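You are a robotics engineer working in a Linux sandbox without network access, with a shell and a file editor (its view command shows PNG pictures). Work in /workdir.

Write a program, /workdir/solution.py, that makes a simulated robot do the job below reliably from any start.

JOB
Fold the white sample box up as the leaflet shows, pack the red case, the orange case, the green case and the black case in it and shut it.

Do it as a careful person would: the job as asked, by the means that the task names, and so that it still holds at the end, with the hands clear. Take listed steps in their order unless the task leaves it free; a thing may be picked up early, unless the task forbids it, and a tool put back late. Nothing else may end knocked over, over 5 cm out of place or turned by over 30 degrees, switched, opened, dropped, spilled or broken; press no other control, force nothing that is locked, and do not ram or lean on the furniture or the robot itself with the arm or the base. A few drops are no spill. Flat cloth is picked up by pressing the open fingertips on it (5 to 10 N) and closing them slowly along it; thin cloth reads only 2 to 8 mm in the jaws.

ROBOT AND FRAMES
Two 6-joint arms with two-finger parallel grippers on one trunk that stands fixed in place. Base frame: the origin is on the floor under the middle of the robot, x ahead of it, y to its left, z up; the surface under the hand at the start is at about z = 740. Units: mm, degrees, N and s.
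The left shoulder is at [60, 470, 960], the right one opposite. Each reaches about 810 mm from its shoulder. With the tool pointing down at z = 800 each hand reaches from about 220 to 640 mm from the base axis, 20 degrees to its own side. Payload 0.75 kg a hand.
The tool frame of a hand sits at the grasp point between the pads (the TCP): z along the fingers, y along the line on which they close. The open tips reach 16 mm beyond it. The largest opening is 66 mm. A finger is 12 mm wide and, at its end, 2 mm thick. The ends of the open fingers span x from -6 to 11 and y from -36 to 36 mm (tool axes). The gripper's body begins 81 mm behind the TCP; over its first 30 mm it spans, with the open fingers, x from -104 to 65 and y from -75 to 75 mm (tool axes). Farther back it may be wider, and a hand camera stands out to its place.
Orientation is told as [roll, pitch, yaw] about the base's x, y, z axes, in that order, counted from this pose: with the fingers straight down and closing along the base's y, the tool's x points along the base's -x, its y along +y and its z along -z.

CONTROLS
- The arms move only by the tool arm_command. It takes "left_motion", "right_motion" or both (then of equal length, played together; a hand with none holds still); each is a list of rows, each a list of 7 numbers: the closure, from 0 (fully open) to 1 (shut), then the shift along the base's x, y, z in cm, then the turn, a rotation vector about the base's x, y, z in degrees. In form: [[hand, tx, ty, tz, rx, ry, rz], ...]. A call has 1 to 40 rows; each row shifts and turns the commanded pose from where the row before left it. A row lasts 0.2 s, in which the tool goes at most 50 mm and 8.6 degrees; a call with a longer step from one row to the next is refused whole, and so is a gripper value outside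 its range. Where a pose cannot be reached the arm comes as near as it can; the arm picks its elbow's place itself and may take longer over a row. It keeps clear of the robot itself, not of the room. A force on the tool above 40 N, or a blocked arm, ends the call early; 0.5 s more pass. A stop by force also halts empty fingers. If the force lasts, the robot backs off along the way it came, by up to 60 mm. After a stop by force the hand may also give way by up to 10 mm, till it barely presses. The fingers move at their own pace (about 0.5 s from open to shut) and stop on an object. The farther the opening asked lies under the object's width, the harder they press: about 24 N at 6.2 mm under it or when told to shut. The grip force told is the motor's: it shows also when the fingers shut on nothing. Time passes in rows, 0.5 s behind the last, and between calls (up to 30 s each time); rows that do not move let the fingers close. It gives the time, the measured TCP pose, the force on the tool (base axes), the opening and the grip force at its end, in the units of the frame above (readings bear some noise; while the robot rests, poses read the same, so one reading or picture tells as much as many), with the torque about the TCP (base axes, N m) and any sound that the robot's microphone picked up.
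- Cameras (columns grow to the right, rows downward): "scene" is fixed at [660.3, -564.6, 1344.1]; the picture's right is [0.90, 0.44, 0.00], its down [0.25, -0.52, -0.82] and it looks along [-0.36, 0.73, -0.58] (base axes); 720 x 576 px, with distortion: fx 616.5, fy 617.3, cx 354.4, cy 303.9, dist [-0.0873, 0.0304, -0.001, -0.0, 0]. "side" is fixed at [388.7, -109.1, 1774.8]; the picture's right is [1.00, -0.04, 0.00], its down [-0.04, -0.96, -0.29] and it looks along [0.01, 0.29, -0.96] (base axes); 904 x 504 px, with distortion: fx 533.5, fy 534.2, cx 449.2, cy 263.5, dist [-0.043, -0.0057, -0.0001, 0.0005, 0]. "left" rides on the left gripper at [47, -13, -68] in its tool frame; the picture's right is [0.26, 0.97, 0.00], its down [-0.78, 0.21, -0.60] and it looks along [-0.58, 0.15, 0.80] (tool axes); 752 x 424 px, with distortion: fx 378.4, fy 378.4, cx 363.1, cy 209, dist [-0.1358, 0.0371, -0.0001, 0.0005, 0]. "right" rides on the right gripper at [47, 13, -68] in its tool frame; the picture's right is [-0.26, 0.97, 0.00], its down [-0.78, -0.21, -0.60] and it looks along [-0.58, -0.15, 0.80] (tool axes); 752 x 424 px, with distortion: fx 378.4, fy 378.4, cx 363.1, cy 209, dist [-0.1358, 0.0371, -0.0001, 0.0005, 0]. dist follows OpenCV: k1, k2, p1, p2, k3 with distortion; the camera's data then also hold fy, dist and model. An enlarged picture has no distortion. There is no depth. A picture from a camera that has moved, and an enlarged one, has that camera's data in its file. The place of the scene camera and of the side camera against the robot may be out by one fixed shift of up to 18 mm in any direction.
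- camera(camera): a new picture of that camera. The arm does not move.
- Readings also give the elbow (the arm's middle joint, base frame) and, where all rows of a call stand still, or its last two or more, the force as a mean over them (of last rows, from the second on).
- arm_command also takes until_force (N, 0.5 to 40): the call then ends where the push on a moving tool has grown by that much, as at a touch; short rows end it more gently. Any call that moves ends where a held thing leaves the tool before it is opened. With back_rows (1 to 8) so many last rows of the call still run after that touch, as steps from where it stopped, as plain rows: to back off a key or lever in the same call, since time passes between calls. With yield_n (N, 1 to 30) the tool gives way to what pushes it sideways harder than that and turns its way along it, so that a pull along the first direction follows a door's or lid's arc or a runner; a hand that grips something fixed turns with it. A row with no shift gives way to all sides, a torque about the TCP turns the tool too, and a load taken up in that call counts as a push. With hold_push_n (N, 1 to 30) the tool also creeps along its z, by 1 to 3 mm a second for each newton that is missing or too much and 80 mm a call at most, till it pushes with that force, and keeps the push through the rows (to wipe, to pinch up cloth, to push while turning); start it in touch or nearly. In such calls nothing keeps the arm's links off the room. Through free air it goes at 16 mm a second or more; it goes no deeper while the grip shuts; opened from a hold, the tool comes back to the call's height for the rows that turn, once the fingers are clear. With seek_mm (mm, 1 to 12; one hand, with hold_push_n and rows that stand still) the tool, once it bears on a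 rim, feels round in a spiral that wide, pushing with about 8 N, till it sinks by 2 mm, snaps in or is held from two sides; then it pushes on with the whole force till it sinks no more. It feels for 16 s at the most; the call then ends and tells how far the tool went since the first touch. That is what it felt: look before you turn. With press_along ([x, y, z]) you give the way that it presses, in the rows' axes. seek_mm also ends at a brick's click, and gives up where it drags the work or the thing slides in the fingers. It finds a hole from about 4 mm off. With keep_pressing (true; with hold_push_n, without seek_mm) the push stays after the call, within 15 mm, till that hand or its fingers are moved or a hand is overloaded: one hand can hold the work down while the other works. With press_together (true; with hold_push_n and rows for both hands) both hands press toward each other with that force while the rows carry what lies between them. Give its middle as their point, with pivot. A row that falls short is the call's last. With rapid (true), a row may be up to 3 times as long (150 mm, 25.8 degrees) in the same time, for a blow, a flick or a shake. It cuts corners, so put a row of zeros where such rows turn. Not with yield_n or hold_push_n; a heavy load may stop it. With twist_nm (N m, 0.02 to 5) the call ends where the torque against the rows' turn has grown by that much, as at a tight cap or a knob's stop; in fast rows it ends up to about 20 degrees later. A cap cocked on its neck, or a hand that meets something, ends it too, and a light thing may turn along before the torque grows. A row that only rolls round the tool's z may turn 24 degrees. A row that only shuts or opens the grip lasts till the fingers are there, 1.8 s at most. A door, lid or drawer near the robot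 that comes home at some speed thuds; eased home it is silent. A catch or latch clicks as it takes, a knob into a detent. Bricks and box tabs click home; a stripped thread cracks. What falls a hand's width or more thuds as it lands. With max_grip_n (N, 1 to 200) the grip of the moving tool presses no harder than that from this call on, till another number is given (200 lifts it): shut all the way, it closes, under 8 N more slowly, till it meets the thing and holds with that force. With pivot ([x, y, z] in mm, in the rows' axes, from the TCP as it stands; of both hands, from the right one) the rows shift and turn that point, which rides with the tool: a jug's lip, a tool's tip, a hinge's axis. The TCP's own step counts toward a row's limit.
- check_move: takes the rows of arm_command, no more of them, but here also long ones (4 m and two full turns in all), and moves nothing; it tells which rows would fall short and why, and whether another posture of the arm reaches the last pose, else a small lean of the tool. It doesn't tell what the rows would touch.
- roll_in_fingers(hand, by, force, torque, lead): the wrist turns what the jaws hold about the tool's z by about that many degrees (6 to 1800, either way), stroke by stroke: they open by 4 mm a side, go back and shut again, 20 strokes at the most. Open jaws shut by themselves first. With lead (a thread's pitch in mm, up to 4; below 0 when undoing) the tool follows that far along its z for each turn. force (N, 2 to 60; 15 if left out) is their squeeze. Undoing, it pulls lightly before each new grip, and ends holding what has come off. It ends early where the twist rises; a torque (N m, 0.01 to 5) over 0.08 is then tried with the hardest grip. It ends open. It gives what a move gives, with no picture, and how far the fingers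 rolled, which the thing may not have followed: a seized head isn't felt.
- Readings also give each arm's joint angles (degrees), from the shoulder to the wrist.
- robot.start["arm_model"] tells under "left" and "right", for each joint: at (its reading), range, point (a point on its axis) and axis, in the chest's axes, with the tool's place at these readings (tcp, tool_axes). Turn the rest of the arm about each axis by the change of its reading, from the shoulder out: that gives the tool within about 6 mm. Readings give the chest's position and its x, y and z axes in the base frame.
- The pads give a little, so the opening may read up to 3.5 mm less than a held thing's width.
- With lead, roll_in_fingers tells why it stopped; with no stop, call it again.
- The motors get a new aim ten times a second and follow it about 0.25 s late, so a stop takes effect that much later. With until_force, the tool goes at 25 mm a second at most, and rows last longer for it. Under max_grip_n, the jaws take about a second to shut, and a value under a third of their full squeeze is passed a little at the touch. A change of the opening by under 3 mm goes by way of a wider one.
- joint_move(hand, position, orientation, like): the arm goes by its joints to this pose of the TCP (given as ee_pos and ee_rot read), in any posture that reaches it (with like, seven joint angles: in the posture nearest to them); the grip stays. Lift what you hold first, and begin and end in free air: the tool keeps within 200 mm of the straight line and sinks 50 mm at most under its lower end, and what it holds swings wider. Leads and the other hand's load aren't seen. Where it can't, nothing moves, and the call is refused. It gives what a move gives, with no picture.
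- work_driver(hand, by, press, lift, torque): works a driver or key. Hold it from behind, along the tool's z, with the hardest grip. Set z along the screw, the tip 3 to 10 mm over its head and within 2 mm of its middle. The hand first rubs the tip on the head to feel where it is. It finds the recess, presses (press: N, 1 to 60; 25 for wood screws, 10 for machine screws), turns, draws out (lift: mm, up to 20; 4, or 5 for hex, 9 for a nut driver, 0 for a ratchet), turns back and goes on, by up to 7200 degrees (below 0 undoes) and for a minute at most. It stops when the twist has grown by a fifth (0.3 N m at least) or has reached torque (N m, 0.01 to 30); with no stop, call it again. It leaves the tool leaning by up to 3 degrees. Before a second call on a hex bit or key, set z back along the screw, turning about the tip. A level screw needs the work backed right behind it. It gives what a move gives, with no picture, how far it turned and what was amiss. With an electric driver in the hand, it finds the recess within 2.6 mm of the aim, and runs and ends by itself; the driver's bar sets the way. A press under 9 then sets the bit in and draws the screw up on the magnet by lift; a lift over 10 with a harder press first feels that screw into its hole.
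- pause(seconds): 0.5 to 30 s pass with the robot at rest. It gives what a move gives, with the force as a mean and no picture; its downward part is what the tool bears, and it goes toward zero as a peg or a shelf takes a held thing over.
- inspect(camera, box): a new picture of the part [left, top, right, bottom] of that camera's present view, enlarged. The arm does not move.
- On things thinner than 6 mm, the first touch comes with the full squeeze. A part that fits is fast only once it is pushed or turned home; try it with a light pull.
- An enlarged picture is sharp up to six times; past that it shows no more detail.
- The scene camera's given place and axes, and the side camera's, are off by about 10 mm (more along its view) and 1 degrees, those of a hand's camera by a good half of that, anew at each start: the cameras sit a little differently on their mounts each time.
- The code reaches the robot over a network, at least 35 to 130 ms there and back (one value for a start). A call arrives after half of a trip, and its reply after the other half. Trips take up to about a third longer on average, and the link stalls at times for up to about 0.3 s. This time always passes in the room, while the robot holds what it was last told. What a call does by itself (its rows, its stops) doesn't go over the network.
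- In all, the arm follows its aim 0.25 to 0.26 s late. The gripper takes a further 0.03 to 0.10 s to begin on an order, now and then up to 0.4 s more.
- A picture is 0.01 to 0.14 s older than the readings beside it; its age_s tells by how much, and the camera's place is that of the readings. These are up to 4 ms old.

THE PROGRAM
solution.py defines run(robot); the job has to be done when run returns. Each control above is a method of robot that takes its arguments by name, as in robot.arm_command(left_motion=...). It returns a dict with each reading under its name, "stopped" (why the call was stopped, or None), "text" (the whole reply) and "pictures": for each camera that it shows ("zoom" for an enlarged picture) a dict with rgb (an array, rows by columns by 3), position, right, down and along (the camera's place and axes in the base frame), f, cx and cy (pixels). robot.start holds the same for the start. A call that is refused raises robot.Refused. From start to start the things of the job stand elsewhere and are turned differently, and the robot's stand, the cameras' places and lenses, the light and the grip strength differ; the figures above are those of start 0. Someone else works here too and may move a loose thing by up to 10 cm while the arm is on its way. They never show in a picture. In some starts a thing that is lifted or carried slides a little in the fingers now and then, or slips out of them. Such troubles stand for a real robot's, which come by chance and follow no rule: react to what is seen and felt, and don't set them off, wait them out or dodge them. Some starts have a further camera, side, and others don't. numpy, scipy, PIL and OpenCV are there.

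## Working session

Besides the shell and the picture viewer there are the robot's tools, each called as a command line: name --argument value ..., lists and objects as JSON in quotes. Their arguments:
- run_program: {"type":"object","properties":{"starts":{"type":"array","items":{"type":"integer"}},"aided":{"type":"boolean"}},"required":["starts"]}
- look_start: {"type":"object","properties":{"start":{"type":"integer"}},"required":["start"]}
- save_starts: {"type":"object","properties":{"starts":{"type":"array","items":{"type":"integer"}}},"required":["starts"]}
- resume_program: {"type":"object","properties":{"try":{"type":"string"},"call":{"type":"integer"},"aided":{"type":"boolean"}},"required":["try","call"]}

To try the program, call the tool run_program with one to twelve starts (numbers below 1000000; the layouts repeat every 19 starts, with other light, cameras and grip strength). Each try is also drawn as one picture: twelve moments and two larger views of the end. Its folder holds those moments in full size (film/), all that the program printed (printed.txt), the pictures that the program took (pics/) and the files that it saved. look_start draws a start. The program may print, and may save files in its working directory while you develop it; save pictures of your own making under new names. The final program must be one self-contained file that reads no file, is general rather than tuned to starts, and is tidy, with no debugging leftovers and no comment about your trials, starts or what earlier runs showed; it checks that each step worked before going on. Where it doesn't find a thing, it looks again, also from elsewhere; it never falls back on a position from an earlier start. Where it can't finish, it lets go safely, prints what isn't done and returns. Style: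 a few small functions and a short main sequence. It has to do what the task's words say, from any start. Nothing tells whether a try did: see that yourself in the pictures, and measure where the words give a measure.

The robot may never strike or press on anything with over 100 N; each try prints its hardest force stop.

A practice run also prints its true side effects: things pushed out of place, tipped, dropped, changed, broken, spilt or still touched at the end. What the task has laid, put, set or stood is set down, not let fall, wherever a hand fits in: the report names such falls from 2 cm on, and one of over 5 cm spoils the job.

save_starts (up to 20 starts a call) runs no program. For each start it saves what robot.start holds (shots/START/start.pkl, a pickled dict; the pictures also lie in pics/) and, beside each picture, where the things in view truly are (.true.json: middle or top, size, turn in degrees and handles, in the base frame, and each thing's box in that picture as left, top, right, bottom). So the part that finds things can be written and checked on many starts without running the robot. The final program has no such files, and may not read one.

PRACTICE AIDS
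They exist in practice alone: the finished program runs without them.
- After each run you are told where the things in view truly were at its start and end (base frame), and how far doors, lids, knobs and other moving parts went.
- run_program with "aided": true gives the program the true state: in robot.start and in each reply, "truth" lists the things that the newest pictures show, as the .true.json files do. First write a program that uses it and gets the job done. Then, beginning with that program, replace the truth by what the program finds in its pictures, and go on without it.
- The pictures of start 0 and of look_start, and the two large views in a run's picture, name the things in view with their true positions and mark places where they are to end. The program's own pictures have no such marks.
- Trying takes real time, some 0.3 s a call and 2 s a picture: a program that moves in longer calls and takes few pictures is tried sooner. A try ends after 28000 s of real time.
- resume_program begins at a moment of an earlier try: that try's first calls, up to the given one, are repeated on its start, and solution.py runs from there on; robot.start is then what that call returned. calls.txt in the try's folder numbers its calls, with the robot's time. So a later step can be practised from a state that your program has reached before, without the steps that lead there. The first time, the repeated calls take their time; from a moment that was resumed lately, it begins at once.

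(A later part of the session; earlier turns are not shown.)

```bash
cd /workdir; for s in 78 79 84 94; do echo == $s; sed -n '/station \[.*\] [0-9.]*$/,$p' runs/073_start$s/log.txt | grep -E "\] (raise|roll|press|  middle|pr |pp |ps |snap p[rps]|FAIL|LOCKED|STEP)" | cut -c1-175 | head -22; done
```

```text
== 78
[152 361s] FAIL the left arm was stopped in row 19 (left hand): the force on the tool passed its limit at 40 N (the readings are from after the stop); the commanded pose is no
[241 529s] raise 2.5 -1 30 [ 0.  16.9]
[264 574s] roll 2.5 -1 30 [42.7 78.2]
[271 590s] pr tip [-42.2 -65.3   4.6] err [-4.2  0.7 -4.9] f [-6. -7. 14.] w 8.3 30.0
[273 590s] snap pr T(379 168 741 y45 t0) s+=88 s-=88 fe+=90 fe-=90 be+=82 be-=86 F=91 rim=58 in=121
[276 595s]   middle -3.6
[276 595s] press 4.0 1 8 [42.  76.9]
[282 604s] pp tip [ 59.6 -66.2  46.9] err [-0.4 -2.8  4.9] f [ 6. -4. 24.] w 0.0 23.6
[284 604s] snap pp T(378 168 741 y45 t0) s+=88 s-=88 fe+=90 fe-=90 be+=75 be-=86 F=90 rim=63 in=116
[288 610s] ps tip [-44.8 -71.9   4.5] err [ -6.8  -5.9 -12. ] f [ 5.  9. 17.] w 8.9 16.3
[290 610s] snap ps T(384 162 741 y44 t0) s+=88 s-=88 fe+=90 fe-=90 be+=75 be-=85 F=90 rim=62 in=118
[293 614s] ps tip [-43.6 -71.6   7.9] err [-5.6 -5.6 -8.6] f [ -9. -17.  18.] w 8.2 15.3
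[295 614s] snap ps T(384 163 741 y44 t0) s+=88 s-=88 fe+=90 fe-=90 be+=75 be-=85 F=91 rim=60 in=120
[315 644s] roll 2.5 -1 30 [ 51.5 159. ]
[323 662s] pr tip [-44.5 -64.8   3.8] err [-6.5  1.2 -5.7] f [-4. -1. 12.] w 8.6 30.7
[325 662s] snap pr T(388 162 741 y45 t0) s+=89 s-=89 fe+=90 fe-=90 be+=75 be-=85 F=91 rim=57 in=122
[328 666s]   middle -4.1
[328 666s] press 4.0 1 8 [ 51.8 157.9]
[333 674s] pp tip [ 59.8 -64.1  46.4] err [-0.2 -1.2  4.4] f [10. -6. 28.] w 0.0 23.4
[335 674s] snap pp T(387 163 742 y45 t0) s+=89 s-=89 fe+=90 fe-=90 be+=75 be-=85 F=90 rim=61 in=118
[339 680s] ps tip [-45.9 -70.9   4.8] err [ -7.9  -4.9 -11.7] f [-1. -1. 14.] w 8.6 14.4
[341 680s] snap ps T(393 158 741 y45 t0) s+=89 s-=89 fe+=90 fe-=90 be+=75 be-=85 F=91 rim=60 in=120
== 79
[63 110s] FAIL the left arm was stopped in row 3 (left hand): the force on the tool passed its limit at 41 N (the readings are from after the stop); the commanded pose is now 
[256 552s] raise 2.4 -1 35 [-0.  18.7]
[279 596s] roll 2.5 -1 30 [43.6 75.6]
[285 612s] pr tip [-42.5 -62.2   3.6] err [-4.5  3.8 -5.9] f [-4. -1. 11.] w 14.2 26.1
[287 612s] snap pr T(377 187 741 y46 t0) s+=87 s-=88 fe+=90 fe-=90 be+=87 be-=88 F=91 rim=47 in=124
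[306 639s] roll 2.5 -1 30 [ 49.9 152.1]
[313 655s] pr tip [-42.5 -64.3   4. ] err [-4.5  1.7 -5.5] f [ 1.  6. 13.] w 8.7 24.9
[315 655s] snap pr T(374 193 742 y47 t0) s+=90 s-=89 fe+=90 fe-=90 be+=87 be-=88 F=91 rim=58 in=122
[318 659s]   middle -4.6
[318 659s] press 4.0 1 8 [ 51.3 150.9]
[324 668s] pp tip [ 59.7 -62.7  46.2] err [-0.3 -0.4  4.2] f [ 1. -1. 25.] w 0.0 23.4
[326 668s] snap pp T(374 193 741 y47 t0) s+=90 s-=89 fe+=90 fe-=90 be+=87 be-=88 F=90 rim=63 in=117
[330 674s] ps tip [-45.6 -70.    5.6] err [ -7.6  -4.  -10.9] f [ -8. -12.  17.] w 8.2 20.7
[332 674s] snap ps T(378 188 742 y45 t0) s+=90 s-=89 fe+=90 fe-=90 be+=87 be-=88 F=91 rim=60 in=120
[335 678s] ps tip [-45.2 -70.    5. ] err [ -7.2  -4.  -11.5] f [-4. -5. 17.] w 8.5 14.6
[337 678s] snap ps T(378 188 741 y45 t0) s+=90 s-=89 fe+=90 fe-=90 be+=87 be-=88 F=91 rim=60 in=120
[357 709s] roll 2.5 -1 30 [ 51.4 161.6]
[364 726s] pr tip [-41.2 -64.7   3.8] err [-3.2  1.3 -5.7] f [-0.  3. 12.] w 8.9 24.9
[366 726s] snap pr T(385 184 741 y46 t0) s+=92 s-=91 fe+=90 fe-=90 be+=86 be-=88 F=91 rim=58 in=122
[369 731s]   middle -4.2
[369 731s] press 4.0 -1 8 [ 52.1 160. ]
[375 739s] pp tip [ 58.3 -64.4  46.1] err [-1.7 -1.6  4.1] f [11. -5. 24.] w 0.0 22.7
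== 84
[304 618s] raise 2.4 -1 35 [-0.  47.2]
[326 663s] roll 2.5 -1 30 [46.7 83.4]
[334 680s] pr tip [-40.1 -61.2  11.4] err [-2.1  4.8  1.9] f [-6. -5. 11.] w 8.3 18.3
[336 680s] snap pr T(371 188 741 y45 t0) s+=87 s-=87 fe+=90 fe-=90 be+=86 be-=86 F=91 rim=58 in=121
[339 684s]   middle -7.9
[339 684s] press 4.0 1 8 [47.  83.4]
[344 692s] pp tip [ 59.9 -59.4  46.6] err [-0.1 -0.3  4.6] f [ 6. -2. 25.] w 0.2 17.1
[346 692s] snap pp T(369 188 743 y45 t1) s+=88 s-=88 fe+=90 fe-=90 be+=85 be-=86 F=90 rim=61 in=118
[350 698s] ps tip [-42.9 -68.6  11.2] err [-4.9 -2.6 -5.3] f [ 3.  7. 15.] w 8.8 10.5
[352 698s] snap ps T(375 181 741 y45 t0) s+=88 s-=88 fe+=90 fe-=90 be+=85 be-=86 F=91 rim=60 in=120
[355 702s] ps tip [-46.8 -70.2   2.9] err [ -8.8  -4.2 -13.6] f [ 4.  8. 12.] w 9.0 9.2
[357 702s] snap ps T(375 178 741 y45 t0) s+=88 s-=88 fe+=90 fe-=90 be+=85 be-=86 F=91 rim=60 in=119
[385 742s] roll 2.5 -1 30 [ 53.9 158. ]
[393 759s] pr tip [-43.6 -61.9   3.2] err [-5.6  4.1 -6.3] f [ 5. 17. 10.] w 9.0 21.2
[395 759s] snap pr T(374 186 741 y46 t0) s+=90 s-=87 fe+=90 fe-=90 be+=85 be-=86 F=91 rim=58 in=121
[398 763s]   middle -7.1
[398 763s] press 4.0 -1 8 [ 53.2 157.8]
[403 771s] pp tip [ 56.8 -62.7  47. ] err [-3.2 -2.8  5. ] f [ 8. -4. 26.] w 0.0 15.1
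[405 771s] snap pp T(373 187 741 y46 t0) s+=90 s-=88 fe+=90 fe-=90 be+=85 be-=86 F=90 rim=62 in=118
[409 777s] ps tip [-47.6 -68.9   3.4] err [ -9.6  -2.9 -13.1] f [ 2.  6. 13.] w 8.8 9.9
[411 777s] snap ps T(379 178 741 y44 t0) s+=90 s-=88 fe+=90 fe-=90 be+=85 be-=86 F=91 rim=60 in=119
[414 781s] ps tip [-47.2 -69.6   2.8] err [ -9.2  -3.6 -13.7] f [ 1.  1. 14.] w 8.6 13.1
== 94
[146 347s] FAIL the left arm was stopped in row 18 (left hand): the force on the tool passed its limit at 40 N (the readings are from after the stop); the commanded pose is no
[245 532s] raise 2.5 -1 30 [ 0.  20.8]
[268 578s] roll 2.5 -1 30 [48.5 75.8]
[275 594s] pr tip [-41.4 -66.4   3.6] err [-3.4 -0.4 -5.9] f [-1.  6. 13.] w 8.4 30.5
[277 594s] snap pr T(380 167 741 y35 t0) s+=88 s-=88 fe+=90 fe-=90 be+=86 be-=86 F=90 rim=69 in=111
[280 598s]   middle -2.7
[280 598s] press 4.0 1 8 [48.3 75.2]
[285 606s] pp tip [ 59.7 -65.1  44.9] err [-0.3 -0.8  2.9] f [12. -8. 24.] w 0.0 25.4
[287 606s] snap pp T(380 170 741 y35 t0) s+=88 s-=88 fe+=90 fe-=90 be+=86 be-=86 F=90 rim=69 in=111
[291 612s] ps tip [-44.4 -69.9   4.3] err [ -6.4  -3.9 -12.2] f [ 2.  8. 12.] w 8.8 16.8
[293 612s] snap ps T(382 163 741 y33 t0) s+=88 s-=88 fe+=90 fe-=90 be+=86 be-=86 F=90 rim=64 in=115
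[296 617s] ps tip [-45.4 -70.7   4.5] err [ -7.4  -4.7 -12. ] f [-2.  0. 14.] w 8.6 14.1
[298 617s] snap ps T(382 162 741 y33 t0) s+=88 s-=88 fe+=90 fe-=90 be+=86 be-=86 F=90 rim=64 in=116
[317 645s] roll 2.5 -1 30 [ 51.4 159.4]
[323 661s] pr tip [-42.3 -64.4   3.5] err [-4.3  1.6 -6. ] f [-1.  5. 13.] w 8.5 17.9
[325 661s] snap pr T(385 163 741 y33 t0) s+=88 s-=88 fe+=90 fe-=90 be+=86 be-=85 F=90 rim=62 in=117
[328 665s]   middle -4.6
[328 665s] press 4.0 -1 8 [ 51.7 158. ]
[334 673s] pp tip [ 59.3 -62.4  45.8] err [-0.7 -0.   3.8] f [ 4. -4. 26.] w 0.3 24.2
[336 673s] snap pp T(385 165 742 y34 t0) s+=88 s-=88 fe+=90 fe-=90 be+=86 be-=85 F=90 rim=64 in=115
[340 679s] ps tip [-46.5 -70.6   3.9] err [ -8.5  -4.6 -12.6] f [-3. -5. 16.] w 8.6 20.6
[342 679s] snap ps T(386 156 741 y33 t0) s+=88 s-=88 fe+=90 fe-=90 be+=86 be-=85 F=90 rim=66 in=114
```

```bash
cd /workdir; for r in 071 073; do for d in runs/${r}_*; do echo $(basename $d) $(sed -n '/fold rim/,$p' $d/log.txt | grep -E "fold rim|  part|snap pr|\] pr |\] raise|\] roll|click" | awk '/fold wing/{exit} {print}' | head -9 | sed -E 's/^\[[0-9]+ [0-9]+s\] //; s/T\(.*F=/F=/; s/\(left hand\)//; s/ +/ /g; s/part ([0-9]+) .*\] w/p\1 w/; s/(raise|roll) [0-9.]+ -?1 /\1 /; s/tip //; s/ f \[[^]]*\]//' | tr '\n' '|' | cut -c1-250); done; done
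```

```text
071_start58
071_start59 fold rim 0 1| p50 w 52.0/56.0 sq 7|fold rim 12 1| p68 w 42.4/52.9 sq 0|raise 30 [ 0. 28.]|roll 30 [39.2 76.8]|pr [-44.2 -64.4 3.5] err [-6.2 1.6 -6. ] w 8.5 24.1|snap pr F=90 rim=70 in=110|roll 30 [ 50.2 159.6]|
071_start61 fold rim 0 -1| p51 w 52.8/57.6 sq 6|raise 30 [ 0. 15.7]|roll 30 [46.3 75.6]|pr [-44.4 -64.1 6. ] err [-6.4 1.9 -3.5] w 8.1 24.3|snap pr F=90 rim=73 in=108| !! heard: click, click| p69 w 41.4/51.1 sq 0| p85 w 37.7/45.5 sq 0|
071_start64 fold rim 0 1| p49 w 52.4/55.8 sq 7|fold rim 11 1| p69 w 47.5/53.7 sq 0|raise 30 [-0. 27.4]|roll 30 [46.2 79.3]|pr [-44.7 -59. 9. ] err [-6.7 7. -0.5] w 21.4 26.7|snap pr F=88 rim=91 in=70|roll 30 [ 52.4 168.1]|
071_start66 fold rim 0 -1| p50 w 53.2/56.6 sq 6|raise 35 [-0. 16.7]|roll 30 [43.1 74.2]|pr [-44.4 -55.9 6.8] err [-6.4 10.1 -2.7] w 24.9 24.9|snap pr F=90 rim=96 in=60|roll 30 [ 51.4 140.8]|pr [-44.5 -62.5 3.9] err [-6.5 3.5 -5.6] w 16.8 17.8|snap pr F=89 rim=74
071_start67 fold rim 0 -1| p51 w 54.1/57.0 sq 6|raise 35 [ 0. 16.3]|roll 30 [52.7 76. ]|pr [-43.5 -64.6 5.6] err [-5.5 1.4 -3.9] w 8.4 20.9|snap pr F=90 rim=72 in=108| !! heard: click, click|
071_start68 fold rim 0 -1| p49 w 51.6/55.8 sq 6|fold rim 12 -1| p70 w 45.8/53.5 sq 2|raise 30 [ 0. 27.2]|roll 30 [49.1 78.8]|pr [-43.7 -64.1 3.4] err [-5.7 1.9 -6.1] w 8.4 32.8|snap pr F=90 rim=72 in=109| !! heard: click, click|
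071_start69 fold rim -0 1| p50 w 52.3/56.2 sq 6|raise 35 [ 0.8 15.4]|roll 30 [43.5 78.4]|pr [-42.6 -65.7 3.7] err [-4.6 0.3 -5.8] w 8.8 16.9|snap pr F=90 rim=72 in=108| !! heard: click, click| p66 w 39.2/49.6 sq 0| p101 w 32.1/38.5 sq 0|
071_start70 fold rim 0 -1| p50 w 52.9/56.1 sq 7|raise 30 [ 0. 14.3]|roll 30 [49.8 78.7]|pr [-44.6 -58.3 10. ] err [-6.6 7.7 0.5] w 20.9 26.0|snap pr F=88 rim=91 in=70|roll 30 [ 54.9 149.3]|pr [-42.1 -66.4 3.8] err [-4.1 -0.4 -5.7] w 8.6 33.5|snap pr F=90 rim=71
071_start71 fold rim 0 -1| p50 w 46.8/56.4 sq 0|fold rim 9 -1| p69 w 45.4/55.1 sq 2|raise 30 [ 0. 25.3]|roll 30 [51.7 77.4]|roll 30 [55. 90.2]|pr [-42. -62.5 3.7] err [-4. 3.5 -5.8] w 8.2 33.0|snap pr F=90 rim=69 in=111|
071_start72 fold rim 0 1| p52 w 51.4/58.0 sq 7|raise 30 [-0. 14.3]|roll 30 [46.6 78.4]|pr [-44.1 -61.4 7.6] err [-6.1 4.6 -1.9] w 18.5 22.5|snap pr F=89 rim=78 in=90| !! heard: click, click| p69 w 44.7/50.8 sq 0| p98 w 34.7/41.5 sq 0|
071_start75 fold rim 0 -1| p49 w 51.7/55.4 sq 5|raise 30 [ 0. 11.6]|roll 30 [48.6 78.3]|pr [-42.4 -63.8 2.7] err [-4.4 2.2 -6.8] w 8.5 25.0|snap pr F=90 rim=71 in=110| !! heard: click, click| p67 w 40.2/50.3 sq 0| p66 w 42.3/49.7 sq 5|
073_start76 fold rim 0 -1| p49 w 47.9/55.2 sq 4|raise 35 [ 0. 13.7]|roll 30 [41.1 74.2]|pr [-42.4 -57.4 7. ] err [-4.4 8.6 -2.5] w 23.5 18.9|snap pr F=88 rim=95 in=64|roll 30 [ 50.7 144.8]|pr [-43.1 -62.7 3.8] err [-5.1 3.3 -5.7] w 8.5 18.7|snap pr F=90 rim=72 i
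073_start77 fold rim 0 -1| p49 w 44.5/55.8 sq 0|fold rim 10 -1| p66 w 46.7/53.2 sq 0|raise 30 [-0. 17.3]|roll 30 [49. 77.1]|pr [-40.3 -66. 4.9] err [-2.3 0. -4.6] w 8.3 32.6|snap pr F=90 rim=70 in=110| !! heard: click, click|
073_start78 fold rim 0 1| p50 w 48.7/56.2 sq 8|raise 30 [ 0. 16.9]|roll 30 [42.7 78.2]|pr [-42.2 -65.3 4.6] err [-4.2 0.7 -4.9] w 8.3 30.0|snap pr F=91 rim=58 in=121|roll 30 [ 51.5 159. ]|pr [-44.5 -64.8 3.8] err [-6.5 1.2 -5.7] w 8.6 30.7|snap pr F=91 rim=57 in
073_start79 fold rim 0 1| p50 w 49.3/56.1 sq 7|raise 35 [-0. 18.7]|roll 30 [43.6 75.6]|pr [-42.5 -62.2 3.6] err [-4.5 3.8 -5.9] w 14.2 26.1|snap pr F=91 rim=47 in=124|roll 30 [ 49.9 152.1]|pr [-42.5 -64.3 4. ] err [-4.5 1.7 -5.5] w 8.7 24.9|snap pr F=91 rim=58 i
073_start81 fold rim 0 1| p49 w 50.4/55.4 sq 8|raise 35 [ 0. 17.8]|roll 30 [47.4 74.9]|roll 30 [54.9 86.3]|pr [-42.8 -63.3 3.2] err [-4.8 2.7 -6.3] w 8.5 32.8|snap pr F=90 rim=62 in=118|roll 30 [ 53.7 160.4]|pr [-43.7 -64.3 3.1] err [-5.7 1.7 -6.4] w 8.2 28.7|
073_start82 fold rim 0 -1| p49 w 48.4/55.9 sq 3|raise 30 [ 0. 16.1]|roll 30 [49.1 76.6]|roll 30 [53.2 89.6]|roll 30 [54.5 88.5]|roll 30 [55. 97.7]|roll 30 [ 55. 103.4]|pr [-37.3 -58.7 24.2] err [ 0.7 7.3 14.7] w 18.7 24.3|
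073_start84 fold rim 0 1| p51 w 44.1/57.1 sq 0|fold rim 12 1| p70 w 42.8/53.4 sq 0|raise 35 [-0. 47.2]|roll 30 [46.7 83.4]|pr [-40.1 -61.2 11.4] err [-2.1 4.8 1.9] w 8.3 18.3|snap pr F=91 rim=58 in=121|roll 30 [ 53.9 158. ]|
073_start85 fold rim 0 -1| p51 w 49.1/57.0 sq 6|raise 30 [ 0. 17.8]|roll 30 [47.7 75.9]|pr [-46.6 -57.8 3.7] err [-8.6 8.2 -5.8] w 24.1 28.1|snap pr F=90 rim=29 in=126|roll 30 [ 49.6 140. ]|pr [-46.4 -60.2 3.9] err [-8.4 5.8 -5.6] w 19.9 26.1|snap pr F=91 rim=28
073_start89 fold rim 0 -1| p50 w 44.1/56.2 sq 0|raise 30 [-0. 13.1]|roll 30 [49.7 70.8]|roll 30 [ 53.3 100.1]|pr [-39. -64.8 10.1] err [-1. 1.2 0.6] w 8.1 23.2|snap pr F=91 rim=59 in=120|roll 30 [ 51.7 158. ]|pr [-43. -63.4 3.4] err [-5. 2.6 -6.1] w 8.9 21.0|
073_start92 fold rim 0 1| p48 w 48.1/54.9 sq 8|raise 30 [ 0. 12.8]|roll 30 [43.8 78.8]|pr [-43.5 -56.3 9.9] err [-5.5 9.7 0.4] w 23.5 28.9|snap pr F=89 rim=96 in=62| !! heard: click, click|
073_start93 fold rim 0 1| p52 w 46.7/58.2 sq 0|fold rim 12 1| p70 w 44.5/53.5 sq 0|raise 30 [-0. 25.3]|roll 30 [50.8 76.9]|pr [-43.9 -57.8 9.9] err [-5.9 8.2 0.4] w 24.0 23.6|snap pr F=90 rim=97 in=58|roll 30 [ 52. 140.5]|
073_start94 fold rim 0 -1| p50 w 46.0/56.4 sq 0|fold rim 9 -1| p66 w 43.1/53.7 sq 0|raise 30 [ 0. 20.8]|roll 30 [48.5 75.8]|pr [-41.4 -66.4 3.6] err [-3.4 -0.4 -5.9] w 8.4 30.5|snap pr F=90 rim=69 in=111|roll 30 [ 51.4 159.4]|
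```

```bash
cd /workdir; for r in 071 073; do for d in runs/${r}_*; do echo $(basename $d) $(sed -n '/fold rim/,/snap pr/p' $d/log.txt | grep -E "fold rim|\] raise|\] roll|look|snap pr|FAIL" | sed -E 's/^\[[0-9]+ [0-9]+s\] //; s/.*T\(.*be-=[0-9]+//; s/(raise|roll) .*/\1/; s/fold rim .*/FOLD/; s/FAIL.*row/FAIL/; s/\(.*//; s/ +/ /g' | uniq | tr '\n' '|' | cut -c1-230); done; done
```

```text
071_start58
071_start59 FOLD| rim=14 in=-1|FOLD| rim=28|| rim=28|raise| rim=28| F=45 rim=31 in=1|roll| F=45 rim=31 in=1| F=90 rim=70 in=110|
071_start61 FOLD| rim=16|| rim=16|raise| rim=16| F=47 rim=28 in=1|roll| F=47 rim=28| F=90 rim=73 in=108|
071_start64 FOLD| rim=13 in=-1|FAIL 4 | rim=13 in=-1||FOLD| rim=27|| rim=27|raise| rim=27| F=47 rim=31|roll| F=46 rim=31| F=88 rim=91 in=70|
071_start66 FOLD| rim=18 in=-1|raise| rim=18 in=-1| F=45 rim=27 in=3|roll| F=45 rim=27 in=3| F=90 rim=96 in=60|
071_start67 FOLD| rim=18 in=-1| rim=18| rim=18 in=-1|raise| rim=18 in=-1| F=50 rim=27 in=1|roll| F=50 rim=27 in=1| F=90 rim=72 in=108|
071_start68 FOLD| rim=13 in=-1|FOLD| rim=28|raise| rim=28| F=48 rim=31|roll| F=48 rim=31| F=90 rim=72 in=109|
071_start69 FOLD| rim=17 in=-1||raise| rim=17 in=-1| F=47 rim=29 in=2|roll| F=47 rim=29 in=2| F=90 rim=72 in=108|
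071_start70 FOLD| rim=15 in=-1|| rim=15 in=-1|raise| rim=15 in=-1| F=50 rim=28 in=1|roll| F=50 rim=28 in=1| F=88 rim=91 in=70|
071_start71 FOLD| rim=10 in=-1|FOLD| rim=25|| rim=25|raise| rim=25| F=48 rim=29|roll| F=48 rim=29|FAIL 31 | F=54 rim=36 in=1|roll| F=54 rim=35 in=1| F=90 rim=69 in=111|
071_start72 FOLD| rim=15 in=-1|| rim=15 in=-1|| rim=15 in=-1|raise| rim=15 in=-1| F=47 rim=31|roll| F=47 rim=31| F=89 rim=78 in=90|
071_start75 FOLD| rim=13 in=-1| rim=13| rim=13 in=-1|raise| rim=13 in=-1| F=48 rim=29 in=1|roll| F=48 rim=29 in=1| F=90 rim=71 in=110|
073_start76 FOLD| rim=12 in=2|| rim=12 in=2|raise| rim=12 in=2| F=40 rim=26 in=10|roll| F=40 rim=26 in=10| F=88 rim=95 in=64|
073_start77 FOLD| rim=10 in=-1|FOLD| rim=18|raise| rim=18| F=48 rim=28|roll| F=48 rim=28| F=90 rim=70 in=110|
073_start78 FOLD| rim=6 in=14|| rim=6 in=14|raise| rim=6 in=14| F=43 rim=8 in=26|roll| F=43 rim=8 in=26| F=91 rim=58 in=121|
073_start79 FOLD| rim=3 in=17| rim=3| rim=3 in=17|| rim=3 in=17|raise| rim=3 in=17| F=44 rim=6 in=26|roll| F=44 rim=6 in=26| F=91 rim=47 in=124|
073_start81 FOLD| rim=8 in=12|| rim=8 in=12|| rim=8| rim=8 in=12|close look red [-4.5 10.8 0. 0. 0. 0.7]||close look black [ 1.9 -0.6 0. 0. 0. -1.3]| rim=8 in=12|| rim=8 in=12|raise| rim=8 in=12| F=48 rim=11 in=16|roll| F=48 rim=11 in=16|FAIL
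073_start82 FOLD| rim=5 in=13|raise| rim=5 in=13| F=49 rim=9 in=16|roll| F=49 rim=9 in=16|FAIL 24 | F=53 rim=19 in=17|roll| F=53 rim=19 in=17|FAIL 23 | F=54 rim=20 in=17| F=53 rim=20 in=17|roll| F=53 rim=20 in=17|FAIL 26 | F=54 rim=20 in=24|r
073_start84 FOLD| F=-1 rim=2 in=14| rim=2|FOLD| rim=5 in=41| rim=5||close look green [ 1.4 -1.2 0. 0. 0. 0. ]| rim=5|| rim=5 in=41|| rim=5 in=41|raise| rim=5 in=41| F=47 rim=5 in=31|roll| F=47 rim=5 in=31| F=91 rim=58 in=121|
073_start85 FOLD| rim=2 in=18| rim=2| rim=2 in=18|close look orange [ 2.5 -1. 0. 0. 0. 0. ]| rim=2 in=18| rim=2|raise| rim=2 in=18| F=48 rim=5 in=23|roll| F=48 rim=5 in=23| F=90 rim=29 in=126|
073_start89 FOLD| rim=2 in=13|raise| rim=2 in=13| F=50 rim=6 in=16|roll| F=50 rim=6 in=16|FAIL 31 | F=53 rim=23 in=25|roll| F=53 rim=23 in=25| F=91 rim=59 in=120|
073_start92 FOLD| rim=14 in=-1|raise| rim=14 in=-1| F=45 rim=31 in=3|roll| F=45 rim=31 in=3| F=89 rim=96 in=62|
073_start93 FOLD| rim=12 in=-1|FOLD| rim=24| F=1| F=1 rim=24| F=1| F=1 rim=24|raise| F=1 rim=24| F=46 rim=31 in=1|roll| F=46 rim=31 in=1| F=90 rim=97 in=58|
073_start94 FOLD| rim=11 in=-1|FOLD| rim=21|raise| rim=21| F=46 rim=29 in=1|roll| F=46 rim=29 in=1| F=90 rim=69 in=111|
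```

```bash
cd /workdir; for d in runs/071_start{61,67,68,69,70,72,75} runs/073_start{76,77,92,93}; do echo == $(basename $d); grep -B3 -A2 -m1 "heard: click" $d/log.txt | sed -E 's/T\(.*F=/F=/' | cut -c1-110; done; echo; sed -n '/snap pr/,$p' runs/073_start94/log.txt | grep -E "snap p|middle|click" | sed -E 's/T\(.*F=/F=/' | cut -c1-70 | head -24
```

```text
== 071_start61
[271 592s] look right 0.84 E(360 103 y34) rim~33 | F=47 rim=28
[277 605s] pr tip [-44.4 -64.1   6. ] err [-6.4  1.9 -3.5] f [-6. -4. 12.] w 8.1 24.3
[279 605s] snap pr F=90 rim=73 in=108
[282 608s]    !! heard: click, click
[282 608s] ps tip [-40.3 -64.   24.1] err [-2.2  2.   7.6] f [-3. -1. 25.] w 8.9 21.7
[284 608s] snap ps F=90 rim=80 in=100
== 071_start67
[285 656s] look right 0.80 E(364 186 y35) rim~19 | F=50 rim=27 in=1
[291 669s] pr tip [-43.5 -64.6   5.6] err [-5.5  1.4 -3.9] f [ 1. 13. 12.] w 8.4 20.9
[293 669s] snap pr F=90 rim=72 in=108
[296 673s]    !! heard: click, click
[296 673s] ps tip [-42.2 -65.6  19.5] err [-4.2  0.4  3.1] f [ 0. 10. 21.] w 8.8 19.7
[298 673s] snap ps F=90 rim=80 in=100
== 071_start68
[293 664s] look right 0.75 E(379 162 y24)  | F=48 rim=31
[297 676s] pr tip [-43.7 -64.1   3.4] err [-5.7  1.9 -6.1] f [ 1. 12. 10.] w 8.4 32.8
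[299 676s] snap pr F=90 rim=72 in=109
[302 680s]    !! heard: click, click
[302 680s] ps tip [-40.5 -65.8  21.2] err [-2.5  0.2  4.7] f [-5. -8. 23.] w 8.7 18.3
[304 680s] snap ps F=90 rim=81 in=100
== 071_start69
[382 742s] pz tip [-15.7  49.6 165.1] err [ 0.9 -1.6  0. ] f [10. -8. -0.] w 65.5 0.1
[384 742s] snap pz F=90 rim=77 in=102
[384 742s] press 4.0 -1 8 [ 90.1 269.1]
[389 748s]    !! heard: click, click
[389 748s] pp tip [ -1.4 -63.5  44.6] err [-1.4  0.4  2.6] f [ 2. -2. 23.] w 65.0 0.0
[391 748s] snap pp F=89 rim=81 in=98
== 071_start70
[270 637s]    !! stopped in row 29 (right hand): the held thing left the tool; the commanded pose is now the m
[271 641s] pr tip [-42.1 -66.4   3.8] err [-4.1 -0.4 -5.7] f [ 4. 20.  9.] w 8.6 33.5
[273 641s] snap pr F=90 rim=71 in=109
[276 645s]    !! heard: click, click
[276 645s] ps tip [-37.6 -69.5  24.2] err [ 0.4 -3.5  7.6] f [-4. -5. 24.] w 8.8 18.4
[278 645s] snap ps F=90 rim=80 in=100
== 071_start72
[267 621s] pz tip [ -2.3  51.6 163.6] err [-2.7 -1.2  0.5] f [ 10. -16.   1.] w 65.5 0.0
[269 621s] snap pz F=89 rim=78 in=100
[269 621s] press 4.0 -1 8 [ 90.4 269.4]
[274 627s]    !! heard: click, click
[274 627s] pp tip [ -0.3 -64.   44.1] err [-0.3 -0.   2.1] f [ 10. -14.  22.] w 65.1 0.1
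[276 627s] snap pp F=89 rim=86 in=93
== 071_start75
[232 541s] look right 0.64 E(377 173 y33) fe+~92 | F=48 rim=29 in=1
[238 554s] pr tip [-42.4 -63.8   2.7] err [-4.4  2.2 -6.8] f [-4. -1. 10.] w 8.5 25.0
[240 554s] snap pr F=90 rim=71 in=110
[243 558s]    !! heard: click, click
[243 558s] ps tip [-37.1 -63.7  25.3] err [0.9 2.3 8.8] f [ -9. -17.  21.] w 8.5 19.8
[245 558s] snap ps F=90 rim=80 in=100
== 073_start76
== 073_start77
[285 614s] snap pr F=90 rim=70 in=110
[288 618s]   middle -3.0
[288 618s] press 4.0 -1 8 [49. 77.]
[292 625s]    !! heard: click, click
[292 625s] pp tip [ 60.6 -64.5  46.2] err [ 0.6 -0.5  4.1] f [ 0.  0. 27.] w 0.1 25.6
[294 625s] snap pp F=90 rim=80 in=100
== 073_start92
[387 743s] snap pz F=90 rim=77 in=102
[387 743s]   middle -3.0
[387 743s] press 4.0 1 8 [ 90.2 268.2]
[392 754s]    !! heard: click, click
[392 754s] pp tip [ 58.9 -63.4  44.5] err [-1.1  0.6  2.5] f [-2.  1. 22.] w 0.0 23.8
[394 754s] snap pp F=90 rim=90 in=89
== 073_start93

[277 594s] snap pr F=90 rim=69 in=111
[280 598s]   middle -2.7
[287 606s] snap pp F=90 rim=69 in=111
[293 612s] snap ps F=90 rim=64 in=115
[298 617s] snap ps F=90 rim=64 in=116
[314 639s] snap pz F=52 rim=38 in=68
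[325 661s] snap pr F=90 rim=62 in=117
[328 665s]   middle -4.6
[336 673s] snap pp F=90 rim=64 in=115
[342 679s] snap ps F=90 rim=66 in=114
[347 683s] snap ps F=90 rim=70 in=110
[364 702s] snap pz F=52 rim=38 in=69
[384 732s] snap pr F=90 rim=62 in=118
[387 736s]   middle -6.1
[394 744s] snap pp F=90 rim=62 in=118
[400 749s] snap ps F=90 rim=63 in=117
[405 753s] snap ps F=90 rim=63 in=117
[421 775s] snap pz F=52 rim=38 in=70
[434 798s] snap pr F=90 rim=61 in=118
[437 803s]   middle -4.8
[445 811s] snap pp F=90 rim=62 in=117
[451 817s] snap ps F=90 rim=63 in=117
[456 822s] snap ps F=90 rim=63 in=117
[473 841s] snap pz F=52 rim=38 in=70
```

```bash
cd /workdir; ls; wc -l src/*.py exp.py; cat exp.py; cat build.sh
```

```text
an.py
build.sh
c2.sh
cal13.pkl
cl.sh
dm.sh
e1.py
exp.py
exp_k.py
fl.sh
geo.py
last.sh
lg.py
lib.py
mock.py
mont.py
pics
rect.py
runs
shots
solution.py
src
src_bak1
src_bak10
src_bak2
src_bak3
src_bak4
src_bak5
src_bak6
src_bak7
src_bak8
src_bak9
st.py
st2.py
st3.py
st4.py
start0
t1.py
t10.py
t11.py
t12.py
t13.py
t14.py
t15.py
t16.py
t17.py
t18.py
t19.py
t2.py
t20.py
t21.py
t22.py
t23.py
t24.py
t25.py
t26.py
t27.py
t3.py
t4.py
t5.py
t6.py
t7.py
t8.py
t9.py
top.py
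v
    80 src/a_geo.py
   291 src/b_arm.py
   115 src/c_box.py
   392 src/d_see.py
   102 src/dev.py
    26 src/dev0.py
   202 src/e_fold.py
   395 src/f_steps.py
   195 src/g_pack.py
   170 src/h_lid.py
    26 src/kin0.py
   111 src/model0.py
    20 exp.py
  2125 total
def achieve(world, step, *details):
    for count in range(1 if step is close_lid else 2):
        try:
            if count and world.station is not None:
                world.track(world.left, shift=60, spin=25)
            return step(world, *details)
        except (Failed, world.robot.Refused) as failure:
            log('STEP FAILED', failure)
            trouble = str(failure)
            clear_hands(world)
    return trouble
_ga=Rob.__getattr__
def _cap(s,k):
    if s.n>1080: raise KeyboardInterrupt
    return _ga(s,k)
Rob.__getattr__=_cap
_run=run
def run(robot):
    try: _run(robot)
    except KeyboardInterrupt: log('CAP')
cat src/[a-k]_*.py src/dev.py ${1:-exp.py} > solution.py; python3 -c "import ast;ast.parse(open('solution.py').read())"
```

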